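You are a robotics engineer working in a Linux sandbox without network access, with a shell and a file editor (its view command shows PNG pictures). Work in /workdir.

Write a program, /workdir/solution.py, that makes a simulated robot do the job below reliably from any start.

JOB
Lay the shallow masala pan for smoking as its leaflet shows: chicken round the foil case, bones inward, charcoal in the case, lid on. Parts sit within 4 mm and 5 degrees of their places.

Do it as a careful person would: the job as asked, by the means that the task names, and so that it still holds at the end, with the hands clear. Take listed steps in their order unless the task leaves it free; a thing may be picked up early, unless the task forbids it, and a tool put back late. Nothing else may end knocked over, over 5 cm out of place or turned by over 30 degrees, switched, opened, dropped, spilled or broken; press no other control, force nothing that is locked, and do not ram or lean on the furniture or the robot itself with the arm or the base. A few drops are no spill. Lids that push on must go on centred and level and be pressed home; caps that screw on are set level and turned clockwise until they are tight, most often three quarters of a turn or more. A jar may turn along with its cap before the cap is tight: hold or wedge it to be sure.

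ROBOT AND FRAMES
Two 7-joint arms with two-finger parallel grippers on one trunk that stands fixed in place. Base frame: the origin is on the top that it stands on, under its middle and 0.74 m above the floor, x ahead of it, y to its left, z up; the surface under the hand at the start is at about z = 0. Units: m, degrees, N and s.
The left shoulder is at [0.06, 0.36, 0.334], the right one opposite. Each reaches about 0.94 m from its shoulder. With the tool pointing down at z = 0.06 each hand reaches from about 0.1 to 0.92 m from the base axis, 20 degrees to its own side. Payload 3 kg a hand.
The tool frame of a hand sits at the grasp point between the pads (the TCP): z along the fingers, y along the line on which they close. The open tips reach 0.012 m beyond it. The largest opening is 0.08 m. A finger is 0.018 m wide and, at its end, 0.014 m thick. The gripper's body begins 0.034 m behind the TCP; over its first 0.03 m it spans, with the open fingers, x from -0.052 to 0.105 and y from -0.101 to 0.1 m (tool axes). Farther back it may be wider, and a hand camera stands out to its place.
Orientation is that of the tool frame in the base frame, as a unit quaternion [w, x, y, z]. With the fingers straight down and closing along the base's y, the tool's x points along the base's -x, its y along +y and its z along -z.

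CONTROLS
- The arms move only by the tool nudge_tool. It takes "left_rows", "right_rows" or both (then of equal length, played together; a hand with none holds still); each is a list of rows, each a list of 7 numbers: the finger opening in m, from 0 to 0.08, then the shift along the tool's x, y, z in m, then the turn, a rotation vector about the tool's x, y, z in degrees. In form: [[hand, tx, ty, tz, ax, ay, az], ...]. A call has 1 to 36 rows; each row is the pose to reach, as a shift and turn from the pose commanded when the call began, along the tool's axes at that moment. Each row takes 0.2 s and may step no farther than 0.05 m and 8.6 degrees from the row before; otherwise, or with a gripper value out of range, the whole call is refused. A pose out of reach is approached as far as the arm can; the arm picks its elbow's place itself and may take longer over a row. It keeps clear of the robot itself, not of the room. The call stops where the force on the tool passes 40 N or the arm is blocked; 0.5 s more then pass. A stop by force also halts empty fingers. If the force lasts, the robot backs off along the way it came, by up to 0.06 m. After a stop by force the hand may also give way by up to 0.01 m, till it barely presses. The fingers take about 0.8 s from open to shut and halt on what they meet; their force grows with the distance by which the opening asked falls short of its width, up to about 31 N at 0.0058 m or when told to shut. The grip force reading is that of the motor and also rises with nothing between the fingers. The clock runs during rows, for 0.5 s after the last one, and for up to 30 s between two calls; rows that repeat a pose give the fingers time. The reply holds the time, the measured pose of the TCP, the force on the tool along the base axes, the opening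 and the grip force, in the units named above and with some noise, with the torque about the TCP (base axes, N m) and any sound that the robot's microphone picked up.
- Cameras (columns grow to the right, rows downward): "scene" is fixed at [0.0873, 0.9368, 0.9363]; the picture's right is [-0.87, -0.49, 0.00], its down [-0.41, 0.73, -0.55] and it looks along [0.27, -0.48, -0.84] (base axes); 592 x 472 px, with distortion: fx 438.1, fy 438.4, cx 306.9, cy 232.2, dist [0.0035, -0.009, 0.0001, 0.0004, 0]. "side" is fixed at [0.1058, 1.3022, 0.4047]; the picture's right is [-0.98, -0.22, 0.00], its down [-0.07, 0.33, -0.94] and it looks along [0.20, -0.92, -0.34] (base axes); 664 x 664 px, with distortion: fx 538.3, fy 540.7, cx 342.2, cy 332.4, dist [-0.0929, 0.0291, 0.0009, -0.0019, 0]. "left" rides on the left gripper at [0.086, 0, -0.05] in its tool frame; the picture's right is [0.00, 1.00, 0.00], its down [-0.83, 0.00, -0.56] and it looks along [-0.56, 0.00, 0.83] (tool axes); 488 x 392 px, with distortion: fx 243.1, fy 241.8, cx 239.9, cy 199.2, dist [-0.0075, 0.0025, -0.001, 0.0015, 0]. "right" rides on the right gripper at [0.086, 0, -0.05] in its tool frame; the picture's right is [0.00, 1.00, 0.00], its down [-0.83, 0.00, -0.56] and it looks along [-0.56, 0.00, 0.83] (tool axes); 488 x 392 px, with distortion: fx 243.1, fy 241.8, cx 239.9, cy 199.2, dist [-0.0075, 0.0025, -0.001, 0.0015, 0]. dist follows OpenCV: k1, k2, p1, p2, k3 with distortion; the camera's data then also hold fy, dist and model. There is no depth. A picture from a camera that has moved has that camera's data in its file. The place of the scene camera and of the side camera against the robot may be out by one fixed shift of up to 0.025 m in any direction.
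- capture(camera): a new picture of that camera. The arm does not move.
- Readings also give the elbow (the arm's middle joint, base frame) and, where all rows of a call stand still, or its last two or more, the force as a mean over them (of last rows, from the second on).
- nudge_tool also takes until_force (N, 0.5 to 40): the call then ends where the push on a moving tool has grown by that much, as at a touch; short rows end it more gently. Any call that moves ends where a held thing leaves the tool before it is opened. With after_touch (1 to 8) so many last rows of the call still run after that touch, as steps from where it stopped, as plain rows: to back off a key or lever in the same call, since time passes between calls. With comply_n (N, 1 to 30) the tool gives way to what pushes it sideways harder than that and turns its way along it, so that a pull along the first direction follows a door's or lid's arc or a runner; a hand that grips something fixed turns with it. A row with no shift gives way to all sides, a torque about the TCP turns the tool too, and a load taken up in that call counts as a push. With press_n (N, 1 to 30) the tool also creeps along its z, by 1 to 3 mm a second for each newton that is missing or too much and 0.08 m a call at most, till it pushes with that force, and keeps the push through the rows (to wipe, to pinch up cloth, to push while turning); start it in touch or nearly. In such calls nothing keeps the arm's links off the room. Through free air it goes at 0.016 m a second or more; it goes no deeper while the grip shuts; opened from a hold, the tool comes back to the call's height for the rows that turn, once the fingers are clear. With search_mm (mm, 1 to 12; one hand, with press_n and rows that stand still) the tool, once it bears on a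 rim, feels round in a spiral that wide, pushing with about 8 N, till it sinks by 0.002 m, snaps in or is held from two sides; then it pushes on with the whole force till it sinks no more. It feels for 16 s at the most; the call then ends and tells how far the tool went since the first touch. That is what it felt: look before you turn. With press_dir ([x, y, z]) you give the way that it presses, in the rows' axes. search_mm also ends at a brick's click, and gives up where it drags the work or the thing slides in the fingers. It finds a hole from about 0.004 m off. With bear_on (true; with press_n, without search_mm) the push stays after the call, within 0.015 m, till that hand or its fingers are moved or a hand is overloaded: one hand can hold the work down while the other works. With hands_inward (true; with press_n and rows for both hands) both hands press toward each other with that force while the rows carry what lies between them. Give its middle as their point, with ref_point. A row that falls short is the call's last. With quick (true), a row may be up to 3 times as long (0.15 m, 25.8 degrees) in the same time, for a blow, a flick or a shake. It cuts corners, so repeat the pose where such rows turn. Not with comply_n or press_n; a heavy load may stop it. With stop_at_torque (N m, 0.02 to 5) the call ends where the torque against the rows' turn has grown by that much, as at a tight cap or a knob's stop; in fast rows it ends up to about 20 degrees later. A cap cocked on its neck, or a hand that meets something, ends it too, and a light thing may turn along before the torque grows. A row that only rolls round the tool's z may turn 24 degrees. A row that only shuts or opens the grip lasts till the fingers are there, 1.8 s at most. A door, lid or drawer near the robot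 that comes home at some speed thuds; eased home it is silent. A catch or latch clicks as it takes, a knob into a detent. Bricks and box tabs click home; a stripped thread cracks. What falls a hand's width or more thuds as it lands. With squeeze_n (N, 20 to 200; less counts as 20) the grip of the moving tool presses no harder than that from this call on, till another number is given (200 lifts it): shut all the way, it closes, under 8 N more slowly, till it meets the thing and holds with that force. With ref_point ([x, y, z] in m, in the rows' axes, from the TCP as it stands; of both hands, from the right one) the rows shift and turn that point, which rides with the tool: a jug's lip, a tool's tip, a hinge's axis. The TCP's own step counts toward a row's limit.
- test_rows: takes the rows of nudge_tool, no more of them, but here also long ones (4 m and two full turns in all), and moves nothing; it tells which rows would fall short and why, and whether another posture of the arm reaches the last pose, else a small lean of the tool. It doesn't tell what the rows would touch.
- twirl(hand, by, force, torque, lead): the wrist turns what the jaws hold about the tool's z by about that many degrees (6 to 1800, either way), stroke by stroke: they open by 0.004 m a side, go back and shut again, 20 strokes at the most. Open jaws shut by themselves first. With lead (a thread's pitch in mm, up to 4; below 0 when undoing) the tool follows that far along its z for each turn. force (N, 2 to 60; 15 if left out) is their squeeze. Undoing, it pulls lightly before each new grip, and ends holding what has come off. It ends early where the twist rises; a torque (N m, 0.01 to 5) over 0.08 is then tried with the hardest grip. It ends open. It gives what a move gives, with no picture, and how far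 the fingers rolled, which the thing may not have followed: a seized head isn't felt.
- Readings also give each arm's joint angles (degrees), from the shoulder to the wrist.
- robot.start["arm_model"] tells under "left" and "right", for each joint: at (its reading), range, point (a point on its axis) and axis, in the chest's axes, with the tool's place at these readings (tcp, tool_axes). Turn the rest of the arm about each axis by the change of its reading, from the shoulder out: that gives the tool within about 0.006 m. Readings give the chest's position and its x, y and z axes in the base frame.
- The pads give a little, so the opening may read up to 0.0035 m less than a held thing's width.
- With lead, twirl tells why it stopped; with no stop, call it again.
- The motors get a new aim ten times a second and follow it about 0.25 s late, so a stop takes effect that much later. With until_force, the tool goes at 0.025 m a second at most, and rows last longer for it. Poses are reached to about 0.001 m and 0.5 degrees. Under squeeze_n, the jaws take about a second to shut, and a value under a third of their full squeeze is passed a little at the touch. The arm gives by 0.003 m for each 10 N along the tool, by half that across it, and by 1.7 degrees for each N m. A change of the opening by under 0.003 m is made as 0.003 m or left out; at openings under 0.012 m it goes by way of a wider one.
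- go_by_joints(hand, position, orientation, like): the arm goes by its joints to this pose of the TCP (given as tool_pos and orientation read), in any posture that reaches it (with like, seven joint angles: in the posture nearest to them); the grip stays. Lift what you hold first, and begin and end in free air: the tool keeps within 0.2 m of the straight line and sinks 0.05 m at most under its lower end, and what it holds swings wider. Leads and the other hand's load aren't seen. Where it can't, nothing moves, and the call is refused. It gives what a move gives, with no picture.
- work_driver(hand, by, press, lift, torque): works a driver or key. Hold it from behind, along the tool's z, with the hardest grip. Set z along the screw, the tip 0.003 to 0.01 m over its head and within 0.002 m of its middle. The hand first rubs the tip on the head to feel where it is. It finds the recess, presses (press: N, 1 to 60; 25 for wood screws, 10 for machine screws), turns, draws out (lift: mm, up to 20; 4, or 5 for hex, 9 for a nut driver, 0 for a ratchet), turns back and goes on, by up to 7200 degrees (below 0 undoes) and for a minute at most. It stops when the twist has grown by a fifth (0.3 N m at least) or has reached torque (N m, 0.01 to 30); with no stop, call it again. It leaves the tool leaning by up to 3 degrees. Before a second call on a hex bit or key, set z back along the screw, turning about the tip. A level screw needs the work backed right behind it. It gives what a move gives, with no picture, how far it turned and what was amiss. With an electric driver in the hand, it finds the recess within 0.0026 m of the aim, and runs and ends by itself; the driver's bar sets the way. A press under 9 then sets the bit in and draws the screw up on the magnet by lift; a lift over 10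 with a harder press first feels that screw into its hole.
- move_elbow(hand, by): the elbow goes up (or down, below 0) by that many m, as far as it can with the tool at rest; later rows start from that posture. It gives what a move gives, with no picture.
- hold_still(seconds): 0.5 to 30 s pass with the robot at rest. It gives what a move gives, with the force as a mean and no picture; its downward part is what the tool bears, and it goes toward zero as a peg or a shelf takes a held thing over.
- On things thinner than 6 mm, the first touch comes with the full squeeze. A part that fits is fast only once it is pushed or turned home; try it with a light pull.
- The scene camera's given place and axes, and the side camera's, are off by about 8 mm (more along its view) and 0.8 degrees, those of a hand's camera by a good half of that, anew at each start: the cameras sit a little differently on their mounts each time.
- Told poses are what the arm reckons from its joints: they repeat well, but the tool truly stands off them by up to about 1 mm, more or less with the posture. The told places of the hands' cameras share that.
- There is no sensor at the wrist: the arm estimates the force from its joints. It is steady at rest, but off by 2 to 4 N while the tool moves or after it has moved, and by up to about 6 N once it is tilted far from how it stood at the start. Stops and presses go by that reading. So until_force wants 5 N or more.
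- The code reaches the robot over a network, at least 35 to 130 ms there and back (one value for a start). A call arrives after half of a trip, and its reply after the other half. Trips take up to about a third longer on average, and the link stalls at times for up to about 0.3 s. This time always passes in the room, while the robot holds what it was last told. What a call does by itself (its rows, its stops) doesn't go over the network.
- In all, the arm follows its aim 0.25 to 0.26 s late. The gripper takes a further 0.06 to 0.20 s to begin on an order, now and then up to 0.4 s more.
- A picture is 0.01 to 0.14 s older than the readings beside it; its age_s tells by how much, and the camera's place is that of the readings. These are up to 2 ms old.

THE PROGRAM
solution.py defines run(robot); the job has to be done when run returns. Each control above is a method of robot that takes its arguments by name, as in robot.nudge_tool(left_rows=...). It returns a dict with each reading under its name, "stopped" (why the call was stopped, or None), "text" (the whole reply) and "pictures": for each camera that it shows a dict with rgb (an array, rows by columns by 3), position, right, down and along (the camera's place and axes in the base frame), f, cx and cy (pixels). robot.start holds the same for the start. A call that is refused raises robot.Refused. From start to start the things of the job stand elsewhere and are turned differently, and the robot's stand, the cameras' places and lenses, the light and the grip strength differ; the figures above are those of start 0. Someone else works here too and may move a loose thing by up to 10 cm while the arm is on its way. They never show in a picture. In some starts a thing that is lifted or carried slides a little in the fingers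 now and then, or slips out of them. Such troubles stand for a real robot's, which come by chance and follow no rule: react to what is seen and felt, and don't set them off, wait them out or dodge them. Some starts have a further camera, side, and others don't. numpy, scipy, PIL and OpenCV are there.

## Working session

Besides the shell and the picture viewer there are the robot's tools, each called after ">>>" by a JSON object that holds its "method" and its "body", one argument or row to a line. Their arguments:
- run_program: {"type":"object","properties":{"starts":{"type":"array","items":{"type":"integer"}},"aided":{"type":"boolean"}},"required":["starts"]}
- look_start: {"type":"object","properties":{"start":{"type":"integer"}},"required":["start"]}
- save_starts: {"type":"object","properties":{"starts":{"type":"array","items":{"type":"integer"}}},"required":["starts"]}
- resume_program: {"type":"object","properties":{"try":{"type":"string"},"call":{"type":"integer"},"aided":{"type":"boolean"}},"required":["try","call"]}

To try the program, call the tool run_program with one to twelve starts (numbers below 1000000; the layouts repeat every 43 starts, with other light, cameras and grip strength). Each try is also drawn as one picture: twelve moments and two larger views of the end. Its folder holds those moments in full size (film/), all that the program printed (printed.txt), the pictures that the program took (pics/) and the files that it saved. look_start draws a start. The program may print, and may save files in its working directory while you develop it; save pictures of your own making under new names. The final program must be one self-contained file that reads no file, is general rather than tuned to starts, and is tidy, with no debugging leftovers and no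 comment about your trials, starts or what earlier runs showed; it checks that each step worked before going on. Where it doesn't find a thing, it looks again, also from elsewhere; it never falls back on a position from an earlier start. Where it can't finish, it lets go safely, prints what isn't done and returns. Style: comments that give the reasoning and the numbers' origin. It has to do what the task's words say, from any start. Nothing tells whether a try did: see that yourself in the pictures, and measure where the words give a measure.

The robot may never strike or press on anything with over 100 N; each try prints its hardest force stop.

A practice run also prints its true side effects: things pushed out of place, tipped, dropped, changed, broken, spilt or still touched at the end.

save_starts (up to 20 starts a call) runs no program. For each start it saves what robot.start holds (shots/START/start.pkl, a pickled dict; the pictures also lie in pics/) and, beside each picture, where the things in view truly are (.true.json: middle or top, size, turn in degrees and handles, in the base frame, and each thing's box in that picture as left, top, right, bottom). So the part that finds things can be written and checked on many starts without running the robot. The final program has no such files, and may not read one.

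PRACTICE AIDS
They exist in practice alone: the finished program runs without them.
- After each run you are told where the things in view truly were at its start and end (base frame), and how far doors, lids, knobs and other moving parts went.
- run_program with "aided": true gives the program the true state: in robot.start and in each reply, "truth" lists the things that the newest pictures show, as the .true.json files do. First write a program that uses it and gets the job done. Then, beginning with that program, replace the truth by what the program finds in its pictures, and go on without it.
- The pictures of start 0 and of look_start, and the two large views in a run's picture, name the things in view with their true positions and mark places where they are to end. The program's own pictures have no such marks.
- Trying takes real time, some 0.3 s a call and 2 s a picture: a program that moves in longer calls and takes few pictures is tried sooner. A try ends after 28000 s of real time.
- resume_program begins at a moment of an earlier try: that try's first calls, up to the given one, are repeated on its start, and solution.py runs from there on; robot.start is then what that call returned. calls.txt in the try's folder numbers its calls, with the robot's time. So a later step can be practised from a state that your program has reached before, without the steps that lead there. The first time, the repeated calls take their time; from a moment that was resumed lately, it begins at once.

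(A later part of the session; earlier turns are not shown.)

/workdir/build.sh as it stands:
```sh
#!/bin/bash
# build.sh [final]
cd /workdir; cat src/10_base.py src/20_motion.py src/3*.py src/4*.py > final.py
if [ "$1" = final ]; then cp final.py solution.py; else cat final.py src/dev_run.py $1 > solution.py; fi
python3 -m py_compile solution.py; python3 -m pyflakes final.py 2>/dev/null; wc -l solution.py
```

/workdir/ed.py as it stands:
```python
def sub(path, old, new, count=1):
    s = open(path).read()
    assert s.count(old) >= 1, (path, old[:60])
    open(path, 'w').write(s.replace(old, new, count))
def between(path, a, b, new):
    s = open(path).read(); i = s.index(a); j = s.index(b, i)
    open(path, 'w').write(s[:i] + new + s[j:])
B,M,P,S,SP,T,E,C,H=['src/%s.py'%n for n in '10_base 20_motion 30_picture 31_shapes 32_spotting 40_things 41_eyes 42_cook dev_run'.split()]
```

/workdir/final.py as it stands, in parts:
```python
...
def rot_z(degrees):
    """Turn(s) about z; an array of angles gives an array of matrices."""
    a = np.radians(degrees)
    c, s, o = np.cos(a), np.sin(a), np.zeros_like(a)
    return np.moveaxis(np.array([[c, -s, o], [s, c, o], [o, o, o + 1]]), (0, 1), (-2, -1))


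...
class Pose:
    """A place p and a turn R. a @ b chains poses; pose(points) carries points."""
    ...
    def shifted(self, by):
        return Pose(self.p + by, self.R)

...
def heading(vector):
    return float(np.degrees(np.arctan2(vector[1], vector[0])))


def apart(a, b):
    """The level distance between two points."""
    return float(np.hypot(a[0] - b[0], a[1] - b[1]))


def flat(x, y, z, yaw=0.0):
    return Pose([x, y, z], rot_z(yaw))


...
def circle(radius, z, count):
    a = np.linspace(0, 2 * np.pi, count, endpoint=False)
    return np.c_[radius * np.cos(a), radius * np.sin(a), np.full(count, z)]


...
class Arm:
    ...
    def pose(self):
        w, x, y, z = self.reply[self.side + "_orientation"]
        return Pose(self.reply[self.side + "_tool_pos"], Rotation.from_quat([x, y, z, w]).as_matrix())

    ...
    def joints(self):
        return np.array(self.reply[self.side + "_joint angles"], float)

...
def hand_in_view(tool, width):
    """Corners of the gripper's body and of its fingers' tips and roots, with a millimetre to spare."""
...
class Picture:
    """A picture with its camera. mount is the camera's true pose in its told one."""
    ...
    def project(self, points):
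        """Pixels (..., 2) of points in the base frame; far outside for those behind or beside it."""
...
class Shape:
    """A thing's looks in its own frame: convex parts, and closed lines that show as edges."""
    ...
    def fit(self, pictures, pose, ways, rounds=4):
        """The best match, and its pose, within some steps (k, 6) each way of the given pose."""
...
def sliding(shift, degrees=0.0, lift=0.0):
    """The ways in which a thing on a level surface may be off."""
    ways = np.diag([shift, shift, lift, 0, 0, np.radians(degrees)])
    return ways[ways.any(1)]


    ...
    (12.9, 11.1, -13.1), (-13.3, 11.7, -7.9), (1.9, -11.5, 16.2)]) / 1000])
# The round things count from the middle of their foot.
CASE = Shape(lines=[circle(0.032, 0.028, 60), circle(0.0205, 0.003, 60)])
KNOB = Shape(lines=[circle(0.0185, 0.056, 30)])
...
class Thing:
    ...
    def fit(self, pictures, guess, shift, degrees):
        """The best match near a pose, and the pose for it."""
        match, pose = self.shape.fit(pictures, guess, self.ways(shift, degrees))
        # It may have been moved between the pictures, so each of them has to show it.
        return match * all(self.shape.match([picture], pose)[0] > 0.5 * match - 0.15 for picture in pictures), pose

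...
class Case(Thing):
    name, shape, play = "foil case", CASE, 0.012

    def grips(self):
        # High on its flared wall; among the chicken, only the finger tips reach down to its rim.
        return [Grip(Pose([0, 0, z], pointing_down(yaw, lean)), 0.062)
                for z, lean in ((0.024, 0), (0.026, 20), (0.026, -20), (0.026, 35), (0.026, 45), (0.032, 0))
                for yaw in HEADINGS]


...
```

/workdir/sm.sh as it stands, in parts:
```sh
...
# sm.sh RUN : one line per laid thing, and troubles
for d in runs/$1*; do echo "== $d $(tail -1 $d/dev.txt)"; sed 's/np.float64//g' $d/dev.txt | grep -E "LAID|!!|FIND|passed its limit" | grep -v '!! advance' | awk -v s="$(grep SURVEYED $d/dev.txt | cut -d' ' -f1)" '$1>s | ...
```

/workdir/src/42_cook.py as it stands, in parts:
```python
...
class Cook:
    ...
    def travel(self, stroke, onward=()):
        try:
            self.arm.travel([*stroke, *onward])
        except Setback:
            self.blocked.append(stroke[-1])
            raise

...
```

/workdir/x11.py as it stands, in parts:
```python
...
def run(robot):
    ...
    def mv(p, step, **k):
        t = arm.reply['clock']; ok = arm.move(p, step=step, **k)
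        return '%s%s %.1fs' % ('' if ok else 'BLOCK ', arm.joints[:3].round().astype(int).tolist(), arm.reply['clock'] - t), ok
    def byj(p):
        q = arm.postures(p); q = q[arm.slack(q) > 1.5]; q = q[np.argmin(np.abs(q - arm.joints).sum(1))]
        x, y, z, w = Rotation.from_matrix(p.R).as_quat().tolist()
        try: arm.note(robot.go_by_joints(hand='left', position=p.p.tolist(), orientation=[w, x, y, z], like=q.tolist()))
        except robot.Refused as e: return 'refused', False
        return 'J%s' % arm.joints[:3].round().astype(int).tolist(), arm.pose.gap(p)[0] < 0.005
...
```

```bash
cd /workdir && awk '$1>=264 && $1<=400' runs/061_start1133/dev.txt | grep -v "picture\|!! advance" | awk '$1<=272 || $1>=312' | grep -E "STOPPED|!!|FIND dr|TAKE|SET|see |MISPL|INSP|confirm dr|LAY|test|^26[89]|^270" | sed -E 's/ [0-9]+s +/ /; s/\(true z/(z/; s/ +/ /g' | cut -c1-190; cat > y11.py <<'E'
import pickle,sys,numpy as np
L=pickle.load(open('runs/%s/log.pkl'%sys.argv[1],'rb')); last=None
for tag,d in L:
    T=d.get('truth',[]); c=[t for t in T if 'case' in t['name']]; p=[t for t in T if 'masala' in t['name']]
    if c and p:
        k=(tuple(c[0]['centre'][:2]),tuple(p[0]['centre'][:2]))
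        if k!=last: print(d['call'],tag,k,p[0]['yaw'])
        last=k
E
python3 y11.py 061_start1176; python3 y11.py 061_start1124
```

```text
266 see drumstick [1.02] [0.3705 0.4539 0.0235] yaw 6.8 tilt 0 ERR -1.5 -0.1 yaw -0.2 (z 0.0230 tilt 0)
268 see drumstick [0.99] [0.3697 0.4538 0.0235] yaw 7.0 tilt 0 ERR -2.3 -0.2 yaw 0.0 (z 0.0230 tilt 0)
269 nudge [0.3622, 0.4528, 0.1056] [-135, 46, 78, 169, -145, 25, -97] [1.7, 0.5, 1.1] 0.0381 
270 nudge [0.3623, 0.453, 0.1057] [-135, 46, 78, 169, -145, 25, -97] [1.5, 0.6, 1.0] 0.0381 
270 FIND drumstick
270 FIND pan
314 !! approach the left arm finds no way to [0.367 0.453 0.024] match 0.79
314 FIND drumstick
326 confirm drumstick True [0.46, 0.56, 0.81] [0.3702 0.4533 0.0235] yaw 6.3 tilt 0 ERR -1.8 -0.7 yaw -0.7 (z 0.0230 tilt 0)
326 TAKE drumstick [0.37 0.453 0.024] yaw 2 lean 42 width 0.029 cost 169
336 see drumstick [0.95] [0.3708 0.4539 0.0235] yaw 7.2 tilt 0 ERR -1.2 -0.1 yaw 0.2 (z 0.0230 tilt 0)
338 see drumstick [0.93] [0.37 0.4538 0.0235] yaw 7.4 tilt 0 ERR -2.0 -0.2 yaw 0.4 (z 0.0230 tilt 0)
339 INSPECT
354 see drumstick [0.72] [0.3714 0.4541 0.0235] yaw 6.2 tilt 0 ERR -0.6 0.1 yaw -0.8 (z 0.0230 tilt 0)
354 see drumstick [0.8] [0.248 0.5053 0.0235] yaw 127.2 tilt 0 ERR -2.0 -0.7 yaw 0.2 (z 0.0230 tilt 0)
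354 TAKE drumstick [0.248 0.505 0.024] yaw 127 lean 42 width 0.029 cost 141
364 see drumstick [0.93] [0.2482 0.506 0.0235] yaw 127.0 tilt 0 ERR -1.8 0.0 yaw -0.0 (z 0.0230 tilt 0)
366 see drumstick [0.86] [0.2497 0.5045 0.0235] yaw 127.1 tilt 0 ERR -0.3 -1.5 yaw 0.1 (z 0.0230 tilt 0)
367 see foil case [1.27] [0.296 0.4446 0.008 ] yaw -2.5 tilt 0 ERR -1.0 -0.4 yaw 0.0 (z 0.0230 tilt 0)
367 MISPLACED None
367 LAY drumstick
367 TAKE drumstick [0.378 0.815 0.02 ] yaw 14 lean 42 width 0.029 cost 5
375 see drumstick [0.98] [0.3797 0.814 0.0195] yaw 12.2 tilt 0 ERR -0.3 -1.0 yaw 0.2 (z 0.0190 tilt 0)
377 see drumstick [1.0] [0.3793 0.8139 0.0195] yaw 11.9 tilt 0 ERR -0.7 -1.1 yaw -0.1 (z 0.0190 tilt 0)
382 SET drumstick [-0.026 -0.071 0.024] -110
398 see drumstick [0.86] [0.2664 0.3751 0.0235] yaw -111.3 tilt 0 ERR 0.4 0.1 yaw 0.7 (z 0.0230 tilt 0)
398 LAY drumstick
398 TAKE drumstick [0.196 0.718 0.02 ] yaw 4 lean 35 width 0.029 cost 22
9 survey/overviews ((0.463, 0.2), (0.296, 0.446)) -3.0
73 approach ((0.418, 0.235), (0.296, 0.446)) -3.0
77 find ((0.4, 0.249), (0.296, 0.446)) -3.0
98  ((0.298, 0.445), (0.296, 0.446)) -3.0
104 set_down/withdraw ((0.297, 0.445), (0.296, 0.446)) -3.0
144 set_down/withdraw ((0.298, 0.445), (0.297, 0.446)) -3.0
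216 set_down/withdraw ((0.298, 0.445), (0.296, 0.446)) -3.0
278 set_down/withdraw ((0.297, 0.445), (0.296, 0.447)) -3.0
692 set_down/withdraw ((0.298, 0.444), (0.296, 0.445)) -4.0
1169 set_down/withdraw ((0.3, 0.445), (0.296, 0.445)) -4.0
10 survey/overviews ((0.676, 0.266), (0.312, 0.502)) 5.0
99  ((0.315, 0.503), (0.312, 0.502)) 5.0
105 set_down/withdraw ((0.315, 0.502), (0.312, 0.502)) 5.0
253 set_down/withdraw ((0.314, 0.502), (0.311, 0.502)) 5.0
```

```bash
cd /workdir && python3 - <<'E'
import glob,re,numpy as np
rows=[]
for f in sorted(glob.glob('runs/05[2368]*/dev.txt')+glob.glob('runs/061*/dev.txt')):
    t=open(f).read().split('\n'); take=None
    for i,l in enumerate(t):
        m=re.search(r'TAKE foil case .* yaw (\S+) lean (\S+)',l)
        if m: take=m.groups()
        m=re.search(r'SET foil case \[.*\] (\S+)',l)
        if m: sety=m.group(1)
        m=re.search(r'LAID foil case seen \[(.*?)\].*TRUE \[(.*?)\]',l)
        if m:
            s=np.array(m.group(1).split(),float); T=np.array(m.group(2).split(),float)
            e=re.search(r'\[(\S+) +(\S+) .*ERR (\S+) (\S+)',t[i-1].split('] ',1)[1])
            rows.append((f[5:18],take,sety,s[:2],T[:2],np.array(e.groups(),float)))
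for r in rows[-45:]: print(r[0],r[1],r[2],'seen',r[3],'true',r[4],'d',(r[3]-r[4]).round(1),'abs',r[5][2:],'at',r[5][:2].round(2))
D=np.array([r[3]-r[4] for r in rows]); T=np.array([r[4] for r in rows]); S=np.array([r[3] for r in rows]); A=np.array([r[5][2:] for r in rows])
print(len(D),'d',D.mean(0),D.std(0),'true',T.mean(0),T.std(0),'seen',S.mean(0),S.std(0),'abs',A.mean(0),A.std(0))
E
```

```text
053_start1047 ('180', '35') 3 seen [-0.   0.3] true [0. 0.] d [-0.   0.3] abs [-0.4  0.2] at [0.3  0.45]
053_start1048 ('45', '20') 135 seen [1.  0.6] true [-0.   1.4] d [ 1.  -0.8] abs [-0.5  0.2] at [0.33 0.45]
053_start1049 ('180', '20') 0 seen [-1.8 -1. ] true [-0. -1.] d [-1.8  0. ] abs [-0.5 -0.8] at [0.32 0.42]
053_start1050 ('45', '35') 90 seen [-0.7 -0.9] true [ 0. -1.] d [-0.7  0.1] abs [-0.2 -0.2] at [0.35 0.45]
053_start1051 ('45', '20') 180 seen [0.9 0.2] true [-0. -1.] d [0.9 1.2] abs [-0.6 -1.3] at [0.3  0.46]
053_start1052 ('180', '20') 0 seen [-0.8 -0.7] true [-0. -1.] d [-0.8  0.3] abs [ 0.4 -0.2] at [0.33 0.46]
053_start1053 ('180', '20') 0 seen [-0.1 -0.5] true [ 1. -1.] d [-1.1  0.5] abs [-0.8 -0. ] at [0.33 0.45]
053_start1054 ('180', '20') 0 seen [-2.2 -0.7] true [0. 0.] d [-2.2 -0.7] abs [-1.6 -0.6] at [0.32 0.45]
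053_start1064 ('45', '35') 0 seen [ 0.9 -0.5] true [0. 0.] d [ 0.9 -0.5] abs [1.5 0. ] at [0.34 0.06]
056_start1069 ('180', '20') 0 seen [-0.4 -0.1] true [0. 0.] d [-0.4 -0.1] abs [-0.7 -0.5] at [0.34 0.45]
056_start1070 ('180', '20') 0 seen [-3.  -0.1] true [-2.  -0.1] d [-1.  0.] abs [-1.   1.1] at [0.32 0.51]
056_start1070 ('178', '20') 0 seen [-0.3 -0.1] true [0. 0.] d [-0.3 -0.1] abs [-0.3  0.9] at [0.32 0.5 ]
056_start1071 ('180', '20') 0 seen [0.1 1.8] true [2.1 0.9] d [-2.   0.9] abs [-1.5  1.9] at [0.33 0.45]
056_start1072 ('90', '20') 90 seen [-0.7  0.1] true [-2.  -0.1] d [1.3 0.2] abs [-0.5  0.3] at [0.34 0.45]
056_start1073 ('90', '35') 90 seen [-0.3  1.3] true [-0. -1.] d [-0.3  2.3] abs [-2.3 -0.8] at [0.33 0.44]
056_start1074 ('180', '20') 0 seen [-0.7  0.2] true [0. 0.] d [-0.7  0.2] abs [-1.   0.8] at [0.32 0.45]
056_start1075 ('45', '20') 135 seen [-0.2 -0.5] true [-0.7 -0.7] d [0.5 0.2] abs [-1.   0.9] at [0.34 0.46]
056_start1076 ('180', '20') 0 seen [-1.7  0.5] true [ 1. -1.] d [-2.7  1.5] abs [-2.8  1.4] at [0.3  0.46]
056_start1077 ('45', '35') 135 seen [ 0.8 -0.8] true [-0.8 -2.1] d [1.6 1.3] abs [-1.9  0.4] at [0.32 0.46]
056_start1078 ('180', '20') 0 seen [-0.8 -0.6] true [0. 0.] d [-0.8 -0.6] abs [-0.8 -0.1] at [0.34 0.45]
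056_start1079 ('180', '20') 0 seen [-0.5 -0.2] true [ 1.1 -0.9] d [-1.6  0.7] abs [-1.3  0.2] at [0.34 0.53]
056_start1080 ('135', '20') 45 seen [-1.2  0.5] true [-0.7 -0.7] d [-0.5  1.2] abs [-1.5 -0.8] at [0.32 0.45]
058_start1080 ('90', '20') 90 seen [-1.4  0.8] true [-1.   0.1] d [-0.4  0.7] abs [-0.8 -1.9] at [0.32 0.45]
058_start1082 ('135', '20') 45 seen [1.  0.3] true [ 0.7 -0.7] d [0.3 1. ] abs [-0.3  1.2] at [0.33 0.46]
058_start1083 ('180', '20') 0 seen [-0.5  1.3] true [1. 1.] d [-1.5  0.3] abs [-2.7  0.6] at [0.33 0.46]
058_start1084 ('180', '20') 0 seen [-0.3  0.4] true [0. 0.] d [-0.3  0.4] abs [-0.8  1. ] at [0.34 0.46]
058_start1085 ('45', '20') 135 seen [0.8 0.2] true [0. 0.] d [0.8 0.2] abs [-2.1 -0.7] at [0.32 0.46]
058_start1086 ('135', '35') 45 seen [-0.8 -0.4] true [ 1.4 -1.4] d [-2.2  1. ] abs [-1.5 -0.6] at [0.3  0.46]
058_start1087 ('45', '20') 135 seen [0.1 0.7] true [-0.7  0.7] d [0.8 0. ] abs [-0.6 -0.4] at [0.33 0.44]
058_start1088 ('180', '20') 0 seen [-0.2  0.9] true [1.  0.1] d [-1.2  0.8] abs [-1.7  1.7] at [0.32 0.46]
058_start1089 ('45', '35') 135 seen [-0.5 -0.9] true [-1.3 -1.5] d [0.8 0.6] abs [-1.3  0.5] at [0.33 0.46]
058_start1090 ('180', '35') 0 seen [-0.2 -0.8] true [ 1.1 -0.9] d [-1.3  0.1] abs [-2.1 -0.6] at [0.29 0.44]
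058_start1091 ('45', '20') 135 seen [0.4 1.7] true [-0.7  0.7] d [1.1 1. ] abs [-1.4 -1. ] at [0.33 0.45]
061_start1081 ('0', '45') 180 seen [ 0.2 -0. ] true [0. 0.] d [ 0.2 -0. ] abs [-0.3  1.3] at [0.31 0.5 ]
061_start1090 ('180', '35') 0 seen [-0.4 -1.8] true [ 0.1 -2. ] d [-0.5  0.2] abs [-1.4 -0.5] at [0.29 0.44]
061_start1092 ('180', '20') 0 seen [ 0.8 -0.5] true [ 2. -1.] d [-1.2  0.5] abs [ 0.1 -0.9] at [0.32 0.42]
061_start1093 ('45', '45') 135 seen [-0.5  0.7] true [-0.7 -0.7] d [0.2 1.4] abs [-2.  -1.8] at [0.34 0.45]
061_start1094 ('45', '20') 135 seen [-0.6 -0.5] true [-2.1 -0.7] d [1.5 0.2] abs [-0.2  0.7] at [0.3  0.46]
061_start1095 ('180', '20') 0 seen [-0.8  0.2] true [ 1. -0.] d [-1.8  0.2] abs [-1.5 -0.7] at [0.33 0.46]
061_start1096 ('180', '20') 0 seen [-0.3 -0.5] true [ 1. -1.] d [-1.3  0.5] abs [-1.2  0.4] at [0.33 0.45]
061_start1104 ('-45', '20') 0 seen [-0.3 -0.1] true [-1. -0.] d [ 0.7 -0.1] abs [ 1.1 -0.9] at [0.33 0.06]
061_start1107 ('45', '35') 0 seen [ 0.4 -0.1] true [ 0. -2.] d [0.4 1.9] abs [1.1 1.2] at [0.34 0.06]
061_start1124 ('0', '45') 180 seen [-0.9  0.2] true [-3.   0.3] d [ 2.1 -0.1] abs [-1.2 -0.3] at [0.31 0.5 ]
061_start1133 ('180', '35') 0 seen [-0.4 -1. ] true [ 1.1 -0.9] d [-1.5 -0.1] abs [-2. -1.] at [0.3  0.44]
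061_start1176 ('180', '35') 0 seen [-0.4 -1.2] true [ 1.1 -0.9] d [-1.5 -0.3] abs [-1.9 -0.2] at [0.3  0.44]
58 d [-0.29827586  0.35689655] [1.11502147 0.67724393] true [-0.03965517 -0.39310345] [1.01708503 0.80897169] seen [-0.33793103 -0.0362069 ] [0.86718482 0.73547973] abs [-0.88103448  0.00862069] [0.91264241 0.8288514 ]
```

```bash
cd /workdir && ls runs/061_start1176/pics | head -8; ls runs/061_start1176/pics | wc -l; python3 - <<'E'
import pickle
L=pickle.load(open('runs/061_start1176/log.pkl','rb')); print(len(L)); print([ (i+1,t,d['call']) for i,(t,d) in enumerate(L) if 1130<d['call']<1230])
E
grep -l "log.pkl" *.py | tail -5; cat lids.py | head -20; awk '$1>=1150 && $1<=1172' runs/061_start1176/dev.txt | cut -c1-170
```

```text
000_left.json
000_left.png
000_right.json
000_right.png
000_scene.json
000_scene.png
000_side.json
000_side.png
430
211
[(186, 'set_down/withdraw', 1133), (187, 'set_down/withdraw', 1135), (188, 'approach', 1145), (189, 'approach', 1147), (190, '', 1160), (191, 'set_down/withdraw', 1169), (192, 'set_down/withdraw', 1171), (193, 'misplaced/look_into_pan', 1174), (194, 'misplaced/look_into_pan', 1181), (195, 'misplaced/approach', 1187), (196, 'misplaced/approach', 1189), (197, 'misplaced/approach', 1203), (198, 'misplaced/approach', 1205), (199, 'misplaced/approach', 1212), (200, 'misplaced/approach', 1214), (201, 'misplaced/approach', 1224), (202, 'misplaced/approach', 1226)]
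lids.py
mv.py
q8.py
solution.py
y11.py
import pickle,sys,glob,re,numpy as np
for d in sorted(sum([glob.glob('runs/%s*'%r) for r in sys.argv[1:]],[])):
    L=pickle.load(open(d+'/log.pkl','rb')); txt=open(d+'/dev.txt').read()
    for m in re.finditer(r'(\d+) \d+s +held lid \[.*?\] \[(.*?)\].*?\n((?:.*\n)*?)(\d+) \d+s +LAID lid',txt):
        a,b=int(m[1]),int(m[4]); f=lambda T,n:[t for t in T if n in t['name']]
        before=[x['truth'] for w,x in L if x['call']<=a]; after=[x['truth'] for w,x in L if x['call']==b][0]
        l0=f(before[-1],'pan lid')[0]; l1=f(after,'pan lid')[0]; p0=f(before[-1],'masala'); p1=f(after,'masala')
        B=next(T for T in before[::-1] if len(f(T,'marinated'))>=8); mv=[]
        for t in f(after,'marinated'):
            u=min(f(B,'marinated'),key=lambda u:np.linalg.norm(np.subtract(u['centre'],t['centre']))); e=np.linalg.norm(np.subtract(u['centre'],t['centre']))*1000
            if e<25: mv.append(e)
        z=re.findall(r'nudge \[(\S+), (\S+), (\S+)\] \[.*?\] \[(.*?)\]',m[3].replace('np.float64',''))
        print(d[5:],'dz',m[2].split()[-1],'z',z[2][2],'F',z[2][3].split()[-1],z[3][3].split()[-1],'lid dyaw %.0f tilt %s'%((l1['yaw']-l0['yaw']+180)%360-180,l0['tilt']),'pan',(np.subtract(p1[0]['centre'],p0[0]['centre'])[:2]*1000).round() if p0 and p1 else '', 'moved med %.1f max %.1f'%(np.median(mv),max(mv)))
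1150 1400s       nudge [0.3724, 0.8056, 0.0461] [-85, 38, 30, 115, -26, 48, 16] [0.1, -0.5, -0.6] 0.0381  {'until_force': 7} 
1151 1402s       nudge [0.3725, 0.8056, 0.046] [-85, 38, 30, 115, -26, 48, 16] [0.0, -0.4, -0.8] 0.0224   
1152 1403s       nudge [0.3722, 0.8044, 0.1458] [-89, 26, 36, 116, -18, 58, 12] [-1.0, -0.7, -1.7] 0.0224   
1152 1403s  SET charcoal [0.    0.    0.028] 0
1153 1405s       go_by [0.4268, 0.6815, 0.1524] [-104, 29, 64, 127, -27, 59, 12] [0.1, -0.8, -0.9] 0.0224   
1154 1406s       go_by [0.4534, 0.5903, 0.2202] [-124, 36, 96, 137, -42, 62, 16] [-0.4, -0.7, -1.6] 0.0224   
1155 1408s       go_by [0.45, 0.5297, 0.308] [-138, 44, 125, 147, -57, 67, 20] [1.3, -1.3, 1.0] 0.0221   
1156 1408s    REFUSED go_by_joints it found no way there; nothing moved
1157 1410s       nudge [0.2975, 0.4452, 0.1514] [-143, 48, 113, 169, -54, 66, 18] [0.4, 0.8, 0.5] 0.0221   
1158 1411s       nudge [0.2975, 0.445, 0.1529] [-143, 47, 114, 169, -52, 66, 18] [0.5, 1.2, -0.1] 0.0221   
1160 1411s    picture 190 
1160 1411s   check pan True 1.58 [ 0.1 -0.1  0. ] [0.2959 0.4448 0.    ] yaw -4.0 tilt 0 ERR -0.1 -0.2 yaw -0.0 (true z 0.0380 tilt 0)
1161 1413s       nudge [0.2992, 0.4451, 0.0935] [-136, 24, 105, 170, -49, 42, 14] [-0.9, -0.6, -0.4] 0.0221   
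1162 1415s       nudge [0.2984, 0.4446, 0.0613] [-115, 7, 90, 171, -34, 25, 3] [1.4, 0.2, 0.9] 0.0221  {'until_force': 9} 
1163 1417s       nudge [0.2983, 0.4448, 0.055] [-119, -5, 104, 172, 0, 19, -19] [-0.1, -0.8, 0.0] 0.0224 STOPPED stopped in row 3 (left hand): the force on the tool chang
1164 1418s       nudge [0.2977, 0.4442, 0.0547] [-118, -5, 104, 173, -1, 19, -18] [-0.7, -0.4, -0.5] 0.0314   
1164 1418s  RIGHT charcoal
1165 1419s       nudge [0.302, 0.4463, 0.0539] [-124, -6, 110, 172, 4, 20, -22] [-0.5, -0.2, 0.8] 0.0314   
1166 1421s       nudge [0.2964, 0.451, 0.0537] [-123, -6, 108, 172, 3, 20, -22] [0.0, 0.3, -0.3] 0.0314   
1167 1423s       nudge [0.3012, 0.4462, 0.0534] [-123, -6, 110, 172, 4, 20, -22] [0.1, -0.6, -0.2] 0.0314   
1168 1425s       nudge [0.2984, 0.4446, 0.0935] [-140, 21, 110, 171, -45, 39, 10] [0.3, 1.2, 0.0] 0.0314   
1169 1425s    picture 191 set_down/withdraw
1170 1426s       nudge [0.297, 0.4447, 0.1525] [-146, 44, 118, 170, -49, 62, 15] [0.7, -2.6, -0.4] 0.0314   
1171 1426s    picture 192 set_down/withdraw
1171 1426s   see charcoal [0.96, 0.94, 0.76]  [0.2958 0.4459 0.0279] yaw -1.6 tilt 0 ERR 0.8 -0.1 yaw 0.4 (true z 0.0280 tilt 0)
1171 1426s  LAID charcoal seen [-0.2  1.  -0. ] [-0.   0.   2.4] TRUE [-1.1  0.9  0.1] yaw 2 tilt 0
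1171 1426s INSPECT
1172 1427s       go_by [0.3073, 0.445, 0.1816] [-132, 53, 111, 161, -48, 81, 24] [0.7, 0.1, -0.7] 0.0314   
```

```bash
cd /workdir && ls runs/061_start1176/pics | sed -n 9,14p; cat > y12.py <<'E'
exec(open('final.py').read())
import pickle,glob,re,sys
from PIL import Image
def load(run):
    L=pickle.load(open(run+'/log.pkl','rb')); F=sorted(glob.glob(run+'/pics/*_left.png'))[1:]; assert len(F)==len(L),(run,len(F),len(L))
    def pic(i):
        d=L[i][1]; w,x,y,z=d['left_orientation']; tool=Pose(d['left_tool_pos'],Rotation.from_quat([x,y,z,w]).as_matrix())
        return Picture(dict(d['pictures']['left'],rgb=np.array(Image.open(F[i]).convert('RGB'))),Pose(*d['mount']),hand_in_view(tool,d['left_grip_width']))
    return L,pic
if __name__=='__main__':
  out=[]
  for run in sorted(glob.glob('runs/05[368]*')+glob.glob('runs/061*')):
    try: L,pic=load(run)
    except Exception as e: print(run,e); continue
    t=open(run+'/dev.txt').read().split('\n'); n=0; panerr=None
    for l in t:
        m=re.search(r'picture (\d+)',l)
        if m: n=int(m[1])
        m=re.search(r'(check pan True|SURVEYED).*?ERR (\S+) (\S+)',l)
        if m: panerr=np.array(m.groups()[1:],float)
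        if 'see foil case' not in l: continue
        tag=L[n-1][0]; idx=[n-1] if 'approach' in tag and 'approach' not in L[n-2][0] else [n-2,n-1]
        if tag.endswith('approach') and len(idx)==1: continue
        if 'misplaced' in tag and 'look_into' not in tag and len(idx)==2 and 'see foil' in l:
            pass
        T=[u for u in L[n-1][1]['truth'] if 'case' in u['name']]
        if not T: continue
        c=np.array(T[0]['centre']); base=c[2]-0.015
        if base<0.004: continue
        coal=any('charcoal' in u['name'] and apart(u['centre'],c)<0.02 for u in L[n-1][1]['truth'])
        for i in idx:
            p=pic(i); s=p.pose.p-[c[0],c[1],base]
            if np.hypot(*s[:2])>0.12: continue
            r=[]
            for rad,z in ((0.032,0.028),(0.0205,0.003)):
                best=max((Shape(lines=[circle(rr,z,60)]).fit([p],flat(c[0],c[1],base),sliding(0.004))+(rr,) for rr in rad+np.array([-0.001,-0.0005,0,0.0005,0.001])),key=lambda f:f[0])
                r+=[best[0],*((best[1].p-c)[:2]*1000),best[2]*1000]
            f=CASE.fit([p],flat(c[0],c[1],base),sliding(0.004))
            out.append([*s,*r,f[0],*((f[1].p-c)[:2]*1000),*panerr,coal])
  np.save('case.npy',np.array(out,float)); print(len(out))
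E
time python3 y12.py; python3 - <<'E'
import numpy as np
np.set_printoptions(suppress=True,linewidth=200,precision=2)
D=np.load('/workdir/case.npy'); s=D[:,:3]; h=np.hypot(s[:,0],s[:,1]); u=s[:,:2]/h[:,None]; pe=D[:,14:16]
for coal in (0,1):
  for name,k in (('low',s[:,2]<0.175),('hover',(s[:,2]>=0.175)&(s[:,2]<0.24)),('far',s[:,2]>=0.24)):
    for lo,hi in ((0,0.03),(0.03,0.05),(0.05,0.075),(0.075,0.12)):
        j=k&(h>=lo)&(h<hi)&(D[:,16]==coal)
        if j.sum()<3: continue
        al=lambda c:((D[j][:,c:c+2]-pe[j])*u[j]).sum(1)
        print(coal,name,lo,j.sum(),'rim m%.2f al %.1f±%.1f r %.1f | floor m%.2f al %.1f±%.1f r %.1f | both m%.2f al %.1f±%.1f'%(D[j,3].mean(),al(4).mean(),al(4).std(),D[j,6].mean(),D[j,7].mean(),al(8).mean(),al(8).std(),D[j,10].mean(),D[j,11].mean(),al(12).mean(),al(12).std()))
E
```

```text
011_left.json
011_left.png
015_left.json
015_left.png
023_left.json
023_left.png
322
0 low 0.03 15 rim m1.55 al 0.9±0.7 r 32.5 | floor m0.91 al 1.3±1.5 r 20.6 | both m1.07 al 1.7±1.2
0 low 0.05 34 rim m1.75 al 1.9±0.7 r 32.2 | floor m0.63 al 4.0±2.0 r 20.4 | both m1.03 al 2.0±0.6
0 low 0.075 36 rim m1.07 al 0.4±3.1 r 32.0 | floor m0.84 al -0.0±3.4 r 20.4 | both m0.78 al 0.2±2.8
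0 hover 0.03 15 rim m1.53 al 0.5±2.2 r 32.6 | floor m1.26 al 0.8±1.0 r 20.9 | both m1.26 al 1.1±1.2
0 hover 0.05 39 rim m1.73 al 1.6±1.0 r 32.4 | floor m0.95 al 1.7±0.8 r 20.3 | both m1.28 al 1.8±0.8
0 hover 0.075 25 rim m1.84 al 1.9±0.9 r 32.7 | floor m0.93 al 3.6±1.6 r 20.9 | both m1.14 al 2.5±1.2
0 far 0.03 17 rim m1.69 al 1.1±0.7 r 32.5 | floor m1.63 al 0.5±0.5 r 21.2 | both m1.51 al 1.2±0.7
0 far 0.05 27 rim m1.66 al 1.5±0.6 r 32.5 | floor m1.58 al 0.8±0.6 r 21.1 | both m1.49 al 1.6±0.6
1 low 0.03 4 rim m0.83 al 0.0±1.4 r 32.0 | floor m0.68 al -0.7±3.1 r 21.1 | both m0.59 al -1.1±2.8
1 low 0.05 3 rim m1.34 al 1.8±0.8 r 32.3 | floor m0.80 al 2.0±0.1 r 20.7 | both m0.95 al 2.2±0.5
1 low 0.075 36 rim m0.83 al 0.3±3.3 r 32.0 | floor m0.89 al -0.2±2.8 r 20.5 | both m0.71 al -0.7±2.7
1 hover 0.03 9 rim m0.77 al 0.3±2.9 r 32.2 | floor m0.91 al 3.0±2.4 r 20.7 | both m0.69 al 2.9±1.3
1 hover 0.05 6 rim m1.39 al 1.6±0.5 r 32.7 | floor m0.73 al 1.4±0.5 r 20.8 | both m0.93 al 2.1±0.4
1 hover 0.075 30 rim m1.71 al 1.7±1.2 r 32.8 | floor m0.80 al 2.6±2.1 r 20.8 | both m1.03 al 2.3±1.4
1 far 0.03 12 rim m1.34 al 0.8±0.7 r 32.4 | floor m1.22 al 0.9±0.7 r 21.2 | both m1.11 al 1.7±0.6
1 far 0.05 10 rim m1.36 al 0.9±0.6 r 32.9 | floor m1.23 al 0.7±0.8 r 21.2 | both m1.11 al 1.7±0.8
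real	0m21.492s
user	0m18.641s
sys	0m2.307s
```

```bash
cd /workdir && cat > y13.py <<'E'
from y12 import *
S=[]
for run in sorted(glob.glob('runs/05[368]*')+glob.glob('runs/061*')):
    L,pic=load(run); t=open(run+'/dev.txt').read().split('\n'); n=0; panerr=None; insp=None; took=False
    for k,l in enumerate(t):
        m=re.search(r'picture (\d+) (\S*)',l)
        if m:
            n=int(m[1])
            if m[2].endswith('look_into_pan') and 'misplaced' in m[2]: insp=n
        m=re.search(r'(check pan True|SURVEYED).*?ERR (\S+) (\S+)',l)
        if m: panerr=np.array(m.groups()[1:],float)
        if ' TAKE ' in l: took='foil case' in l
        if 'see foil case' not in l: continue
        tag=L[n-1][0]
        if 'LAID foil' in t[k+1]: kind,idx='laid',[n-1,n-2]
        elif took and tag.endswith('approach') and 'picture' in t[k-1]:
            if 'see foil' not in ''.join(t[k-4:k]) or 'TAKE' in ''.join(t[k-3:k]): continue
            kind,idx='close',[n-2,n-1]
        elif insp: kind,idx='above',[insp-2,insp-1]
        else: continue
        T=[u for u in L[idx[1]][1]['truth'] if 'case' in u['name']]
        if not T or T[0]['centre'][2]<0.02: continue
        c=np.array(T[0]['centre']); coal=any('charcoal' in u['name'] and apart(u['centre'],c)<0.02 for u in L[idx[1]][1]['truth'])
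        S.append((kind+'+'*coal,[pic(i) for i in idx],c,panerr))
def ev(shape,corr=0.001):
    R={}
    for kind,P,c,pe in S:
        m,pose=shape.fit(P,flat(c[0]+0.001,c[1]-0.001,0.008),sliding(0.005)); sight=P[-1].pose.p-pose.p; al=rot_z(heading(sight))[:,0]
        if np.linalg.norm(sight)<0.16: pose=pose.shifted(-corr*al)
        e=(pose.p-c)[:2]*1000-pe; mean=sum((p.pose.p-c)[:2] for p in P); mean/=np.linalg.norm(mean)
        R.setdefault(kind,[]).append([m,e@mean,np.linalg.norm(e)])
    return ' | '.join('%s m%.2f al %.1f rms %.2f max %.1f'%(k,*np.mean(v,0)[:2],np.sqrt(np.mean(np.array(v)[:,2]**2)),np.array(v)[:,2].max()) for k,v in sorted(R.items()))
import collections; print(collections.Counter(s[0] for s in S))
for rim,floor in (((0.032,0.028),(0.0205,0.003)),((0.0325,0.028),(0.021,0.003)),((0.033,0.0255),(0.021,0.003)),((0.033,0.0255),(0.021,0.001)),((0.0332,0.024),(0.0212,0.001)),((0.0325,0.028),None),((0.033,0.0255),None),((0.0335,0.024),None)):
    print(rim,floor,ev(Shape(lines=[circle(*x,60) for x in (rim,floor) if x])))
E
time python3 y13.py
```

```text
Counter({'above': 51, 'laid': 48, 'above+': 46, 'close': 5, 'close+': 5})
(0.032, 0.028) (0.0205, 0.003) above m1.24 al 0.7 rms 2.35 max 11.9 | above+ m0.99 al 1.3 rms 1.98 max 5.0 | close m1.10 al 1.4 rms 1.71 max 2.6 | close+ m0.65 al -1.0 rms 3.10 max 5.0 | laid m1.15 al 1.0 rms 1.47 max 3.1
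(0.0325, 0.028) (0.021, 0.003) above m1.32 al 0.4 rms 2.24 max 11.7 | above+ m1.06 al 0.9 rms 1.32 max 2.5 | close m1.08 al 0.9 rms 1.27 max 1.8 | close+ m0.70 al -1.2 rms 3.28 max 5.9 | laid m1.11 al 0.6 rms 1.22 max 3.1
(0.033, 0.0255) (0.021, 0.003) above m1.41 al 0.2 rms 2.04 max 11.9 | above+ m1.13 al 0.6 rms 1.32 max 5.7 | close m1.16 al -0.2 rms 1.05 max 1.3 | close+ m0.70 al -0.3 rms 3.66 max 6.3 | laid m1.19 al -0.2 rms 1.09 max 2.9
(0.033, 0.0255) (0.021, 0.001) above m1.41 al 0.1 rms 2.24 max 12.0 | above+ m1.13 al 0.6 rms 1.28 max 5.7 | close m1.13 al -0.4 rms 1.06 max 1.6 | close+ m0.70 al -0.3 rms 3.53 max 6.1 | laid m1.17 al -0.2 rms 1.10 max 2.9
(0.0332, 0.024) (0.0212, 0.001) above m1.43 al -0.0 rms 2.03 max 12.0 | above+ m1.16 al 0.4 rms 1.19 max 5.7 | close m1.13 al -1.0 rms 1.51 max 2.3 | close+ m0.69 al -0.7 rms 3.73 max 6.7 | laid m1.17 al -0.8 rms 1.32 max 3.2
(0.0325, 0.028) None above m1.42 al 0.8 rms 2.21 max 11.4 | above+ m1.12 al 0.9 rms 1.59 max 3.0 | close m1.54 al 1.1 rms 1.38 max 2.1 | close+ m0.79 al -0.8 rms 2.87 max 4.6 | laid m1.63 al 0.6 rms 2.27 max 13.1
(0.033, 0.0255) None above m1.51 al 0.3 rms 2.08 max 11.7 | above+ m1.21 al 0.4 rms 1.07 max 2.7 | close m1.59 al -0.3 rms 1.04 max 1.4 | close+ m0.82 al -1.8 rms 3.34 max 5.5 | laid m1.66 al -0.4 rms 2.14 max 13.1
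(0.0335, 0.024) None above m1.50 al 0.0 rms 2.02 max 11.8 | above+ m1.27 al 0.2 rms 1.43 max 8.0 | close m1.53 al -1.2 rms 1.68 max 2.7 | close+ m0.83 al -2.3 rms 3.27 max 6.1 | laid m1.61 al -0.9 rms 1.74 max 8.0
real	0m18.116s
user	0m16.584s
sys	0m1.444s
```

```bash
cd /workdir && cat > y14.py <<'E'
s=open('y13.py').read(); s=s[:s.index('def ev')].replace("c,panerr))","c,panerr,run,idx))"); exec(s)
A=Shape(lines=[circle(0.032,0.028,60),circle(0.0205,0.003,60)]); B=Shape(lines=[circle(0.033,0.0255,60),circle(0.021,0.003,60)])
ims=[]
for kind,P,c,pe,run,idx in S:
    r=[sh.fit(P,flat(c[0]+0.001,c[1]-0.001,0.008),sliding(0.005)) for sh in (A,B)]; e=[(p.p-c)[:2]*1000-pe for m,p in r]
    if kind=='close+' or np.linalg.norm(e[1])>2.6:
        print(kind,run,idx,[round(m,2) for m,_ in r],[x.round(1) for x in e],[(p.pose.p-c).round(2) for p in P])
        if kind=='close+':
            p=P[1]; im=p.rgb.astype(np.uint8).copy(); 
            for x in p.project(flat(c[0],c[1],0.008)(np.vstack(B.lines))): im[int(round(x[1])),int(round(x[0]))]=(0,255,0)
            u=p.project(c[None])[0].astype(int); ims.append(cv2.resize(cv2.copyMakeBorder(im,90,90,90,90,0)[u[1]:u[1]+180,u[0]:u[0]+180],None,fx=1.7,fy=1.7,interpolation=cv2.INTER_CUBIC))
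Image.fromarray(np.hstack(ims)).save('v/case.png')
E
python3 y14.py
```

```text
close+ runs/053_start1047 [97, 98] [1.02, 1.13] [array([-1.4, -0. ]), array([-0.2,  0.2])] [array([-0.04, -0.  ,  0.2 ]), array([-0.05, -0.  ,  0.14])]
close+ runs/058_start1082 [103, 104] [0.93, 0.96] [array([-1.8, -2.2]), array([-0.9, -1.3])] [array([-0.04, -0.04,  0.17]), array([-0.04, -0.04,  0.11])]
close+ runs/061_start1090 [91, 92] [0.91, 1.02] [array([-1.9,  0.7]), array([-0.6,  0.7])] [array([-0.04, -0.  ,  0.2 ]), array([-0.04, -0.  ,  0.14])]
laid runs/061_start1176 [21, 20] [0.21, 0.18] [array([3.1, 0.6]), array([2.9, 0.2])] [array([-0.05,  0.01,  0.2 ]), array([-0.05,  0.  ,  0.14])]
above runs/061_start1176 [78, 79] [0.05, 0.07] [array([ 8.2, -8.6]), array([ 8.2, -8.6])] [array([-0.05,  0.  ,  0.24]), array([0.03, 0.05, 0.24])]
above+ runs/061_start1176 [103, 104] [0.19, 0.18] [array([1.2, 4.8]), array([2.4, 5.2])] [array([-0.05,  0.  ,  0.24]), array([0.03, 0.05, 0.24])]
close+ runs/061_start1176 [107, 108] [0.07, 0.07] [array([3.6, 2.2]), array([-4.7, -1.9])] [array([-0.04,  0.  ,  0.2 ]), array([-0.04,  0.  ,  0.14])]
above runs/061_start1176 [153, 154] [0.06, 0.06] [array([ 2.6, -3.8]), array([ 2.3, -3.6])] [array([-0.05,  0.  ,  0.24]), array([0.02, 0.04, 0.24])]
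above runs/061_start1176 [164, 165] [0.52, 0.56] [array([-3.4,  2.1]), array([-3.9,  1.3])] [array([-0.05,  0.  ,  0.24]), array([0.02, 0.04, 0.24])]
close+ runs/061_start1176 [200, 201] [0.29, 0.32] [array([ 4.7, -1.8]), array([ 6. , -1.9])] [array([-0.05,  0.  ,  0.2 ]), array([-0.05,  0.01,  0.14])]
```

View /workdir/v/case.png

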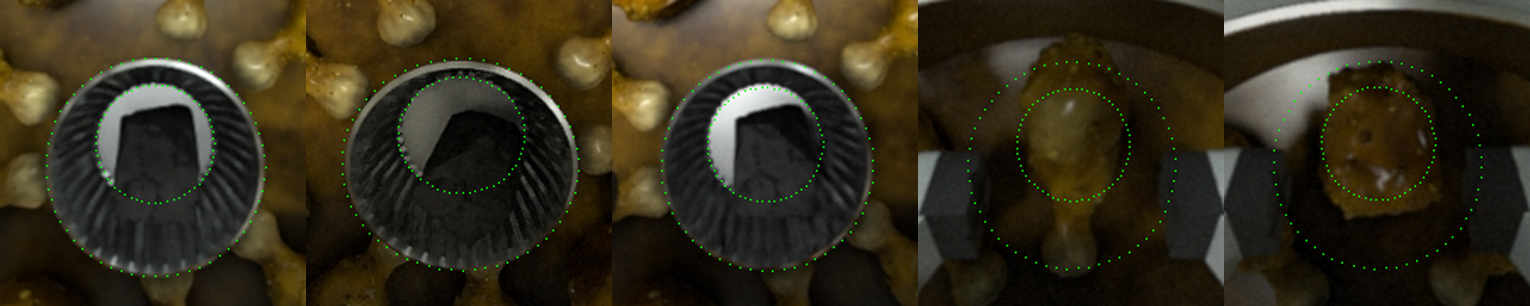

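```bash
cd /workdir && python3 - <<'E'
from ed import *
sub(S,'''# The round things count from the middle of their foot.
CASE = Shape(lines=[circle(0.032, 0.028, 60), circle(0.0205, 0.003, 60)])''','''# The round things count from the middle of their foot. The case shows by its floor and by the underside of its rim.
CASE = Shape(lines=[circle(0.033, 0.0255, 60), circle(0.021, 0.003, 60)])''')
sub(T,'''    name, shape, play = "foil case", CASE, 0.012

''','''    name, shape, play = "foil case", CASE, 0.012

    @property
    def points(self):
        return self.pose(np.vstack([circle(0.032, 0.028, 60), circle(0.02, 0.003, 40)]))

''')
s=open('x11.py').read()
i=s.index('    def byj(p):')
s=s[:i]+'''    away = (low.p - arm.shoulder) * [1, 1, 0]; away /= np.linalg.norm(away); n = 0
    for cycle in range(45):
        for k in range(6):
            s, ok = mv(bottom if k else low, 0.03)
            if ok: break
        mv(bottom, 0.01); mv(low, 0.01)
        s, ok = mv(hover, (0.02, 0.03, 0.015)[cycle % 3]); o = [s]
        if not ok:
            way = n % 3; n += 1
            if way == 0:
                for p in (arm.pose.shifted(0.03 * away + [0, 0, 0.02]), hover.shifted(0.03 * away)): o.append(mv(p, 0.03)[0])
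            elif way == 1:
                o.append(mv(hover.shifted(0.05 * away), 0.03)[0])
            else:
                note = arm.note
                def note2(r): note(r); o.append(str(arm.pose.p.round(3).tolist()) + str(arm.joints[:4].round().astype(int).tolist()))
                arm.note = note2
                try: arm.travel([hover.shifted(0.05 * away + [0, 0, 0.1])])
                except Setback as e: o.append('NOWAY')
                arm.note = note
            print(way, ' | '.join(o))
            for k in range(4):
                if mv(hover, 0.03)[1]: break
'''
open('x11.py','w').write(s)
E
./build.sh x11.py
```

```text
1861 solution.py
```

>>> {"method": "resume_program", "body": {
  "try": "058_start1090",
  "call": 152
}}

```text
start 1090: the program ran to its end; ended at 488 s after 231 calls; force stops 0; side effects: dum chicken is still touched; picture: runs/062_start1090/film.png
truly, at the start (base frame, m): shallow masala pan middle [0.296, 0.446, 0.038], turned -3.0 degrees; marinated drumstick middle [0.186, 0.785, 0.019], turned 4.0 degrees; marinated drumstick middle [0.196, 0.718, 0.019], turned 4.0 degrees; marinated thigh chunk middle [0.206, 0.651, 0.02], turned 4.0 degrees; marinated drumstick middle [0.283, 0.8, 0.019], turned 8.0 degrees; marinated drumstick middle [0.293, 0.733, 0.019], turned 8.0 degrees; marinated thigh chunk middle [0.303, 0.665, 0.02], turned 8.0 degrees; marinated drumstick middle [0.38, 0.815, 0.019], turned 12.0 degrees; marinated drumstick middle [0.39, 0.747, 0.019], turned 12.0 degrees; marinated thigh chunk middle [0.4, 0.68, 0.02], turned 12.0 degrees; pleated foil case middle [0.463, 0.2, 0.015], turned 144.0 degrees; charcoal chunk middle [0.46, 0.023, 0.012], turned -92.0 degrees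; domed pan lid middle [0.205, 0.142, 0.029], turned 91.0 degrees; kebab stand leaflet middle [0.634, -0.38, 0.133], turned -90.0 degrees; green tikka cube middle [0.446, -0.195, 0.026], turned -90.0 degrees; steel chicken tray middle [0.292, 0.731, 0.006], turned -82.0 degrees
truly, at the end (base frame, m): shallow masala pan middle [0.294, 0.449, 0.038], turned -3.0 degrees; marinated drumstick middle [0.37, 0.456, 0.023], turned 10.0 degrees; marinated drumstick middle [0.196, 0.718, 0.019], turned 4.0 degrees; marinated thigh chunk middle [0.206, 0.651, 0.02], turned 4.0 degrees; marinated drumstick middle [0.272, 0.477, 0.13], turned 122.0 degrees; marinated drumstick middle [0.293, 0.733, 0.019], turned 8.0 degrees; marinated thigh chunk middle [0.303, 0.665, 0.02], turned 8.0 degrees; marinated drumstick middle [0.38, 0.815, 0.019], turned 12.0 degrees; marinated drumstick middle [0.39, 0.747, 0.019], turned 12.0 degrees; marinated thigh chunk middle [0.4, 0.68, 0.02], turned 12.0 degrees; pleated foil case middle [0.296, 0.447, 0.023], turned 140.0 degrees; charcoal chunk middle [0.46, 0.023, 0.012], turned -92.0 degrees; domed pan lid middle [0.205, 0.142, 0.029], turned 91.0 degrees; steel chicken tray middle [0.292, 0.731, 0.006], turned -82.0 degrees; smoking leaflet middle [0.624, 0.649, 0.133], turned -88.0 degrees; three-armed handle middle [0.337, -0.66, 0.016], turned -90.0 degrees
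0 BLOCK [-128, -7, 112] 0.7s | [-127, -1, 108] 0.9s | [-126, 13, 116] 1.3s
1 BLOCK [-127, -8, 112] 0.8s | [-124, 9, 113] 1.5s
2 BLOCK [-129, -7, 113] 0.7s | [0.303, 0.487, 0.13][-125, 17, 114, 163] | [0.321, 0.494, 0.224][-131, 37, 126, 158] | [0.322, 0.494, 0.224][-131, 36, 125, 157]
0 BLOCK [-129, -6, 113] 0.8s | [-128, 1, 110] 0.9s | [-127, 12, 117] 1.0s
1 BLOCK [-128, -7, 112] 0.8s | [-126, 8, 115] 1.3s
2 BLOCK [-128, -8, 112] 0.7s | [0.302, 0.486, 0.128][-125, 17, 114, 164] | [0.321, 0.493, 0.224][-131, 37, 126, 158] | [0.321, 0.493, 0.224][-131, 37, 126, 158]
0 BLOCK [-129, -7, 113] 0.8s | [-128, -1, 109] 0.9s | [-127, 12, 117] 1.2s
1 BLOCK [-127, -6, 112] 0.9s | [-126, 8, 115] 1.1s
2 BLOCK [-128, -6, 112] 0.8s | [0.301, 0.485, 0.129][-126, 17, 115, 164] | [0.321, 0.494, 0.224][-131, 37, 126, 158] | [0.322, 0.494, 0.224][-131, 36, 126, 158]
0 BLOCK [-127, -8, 112] 0.8s | [-127, -1, 108] 0.9s | [-126, 13, 116] 1.2s
1 BLOCK [-128, -7, 112] 0.7s | [-125, 8, 114] 1.3s
2 BLOCK [-128, -7, 112] 0.8s | [0.301, 0.485, 0.129][-126, 17, 115, 164] | [0.321, 0.494, 0.225][-131, 37, 126, 158] | [0.321, 0.493, 0.223][-131, 36, 125, 158]
```

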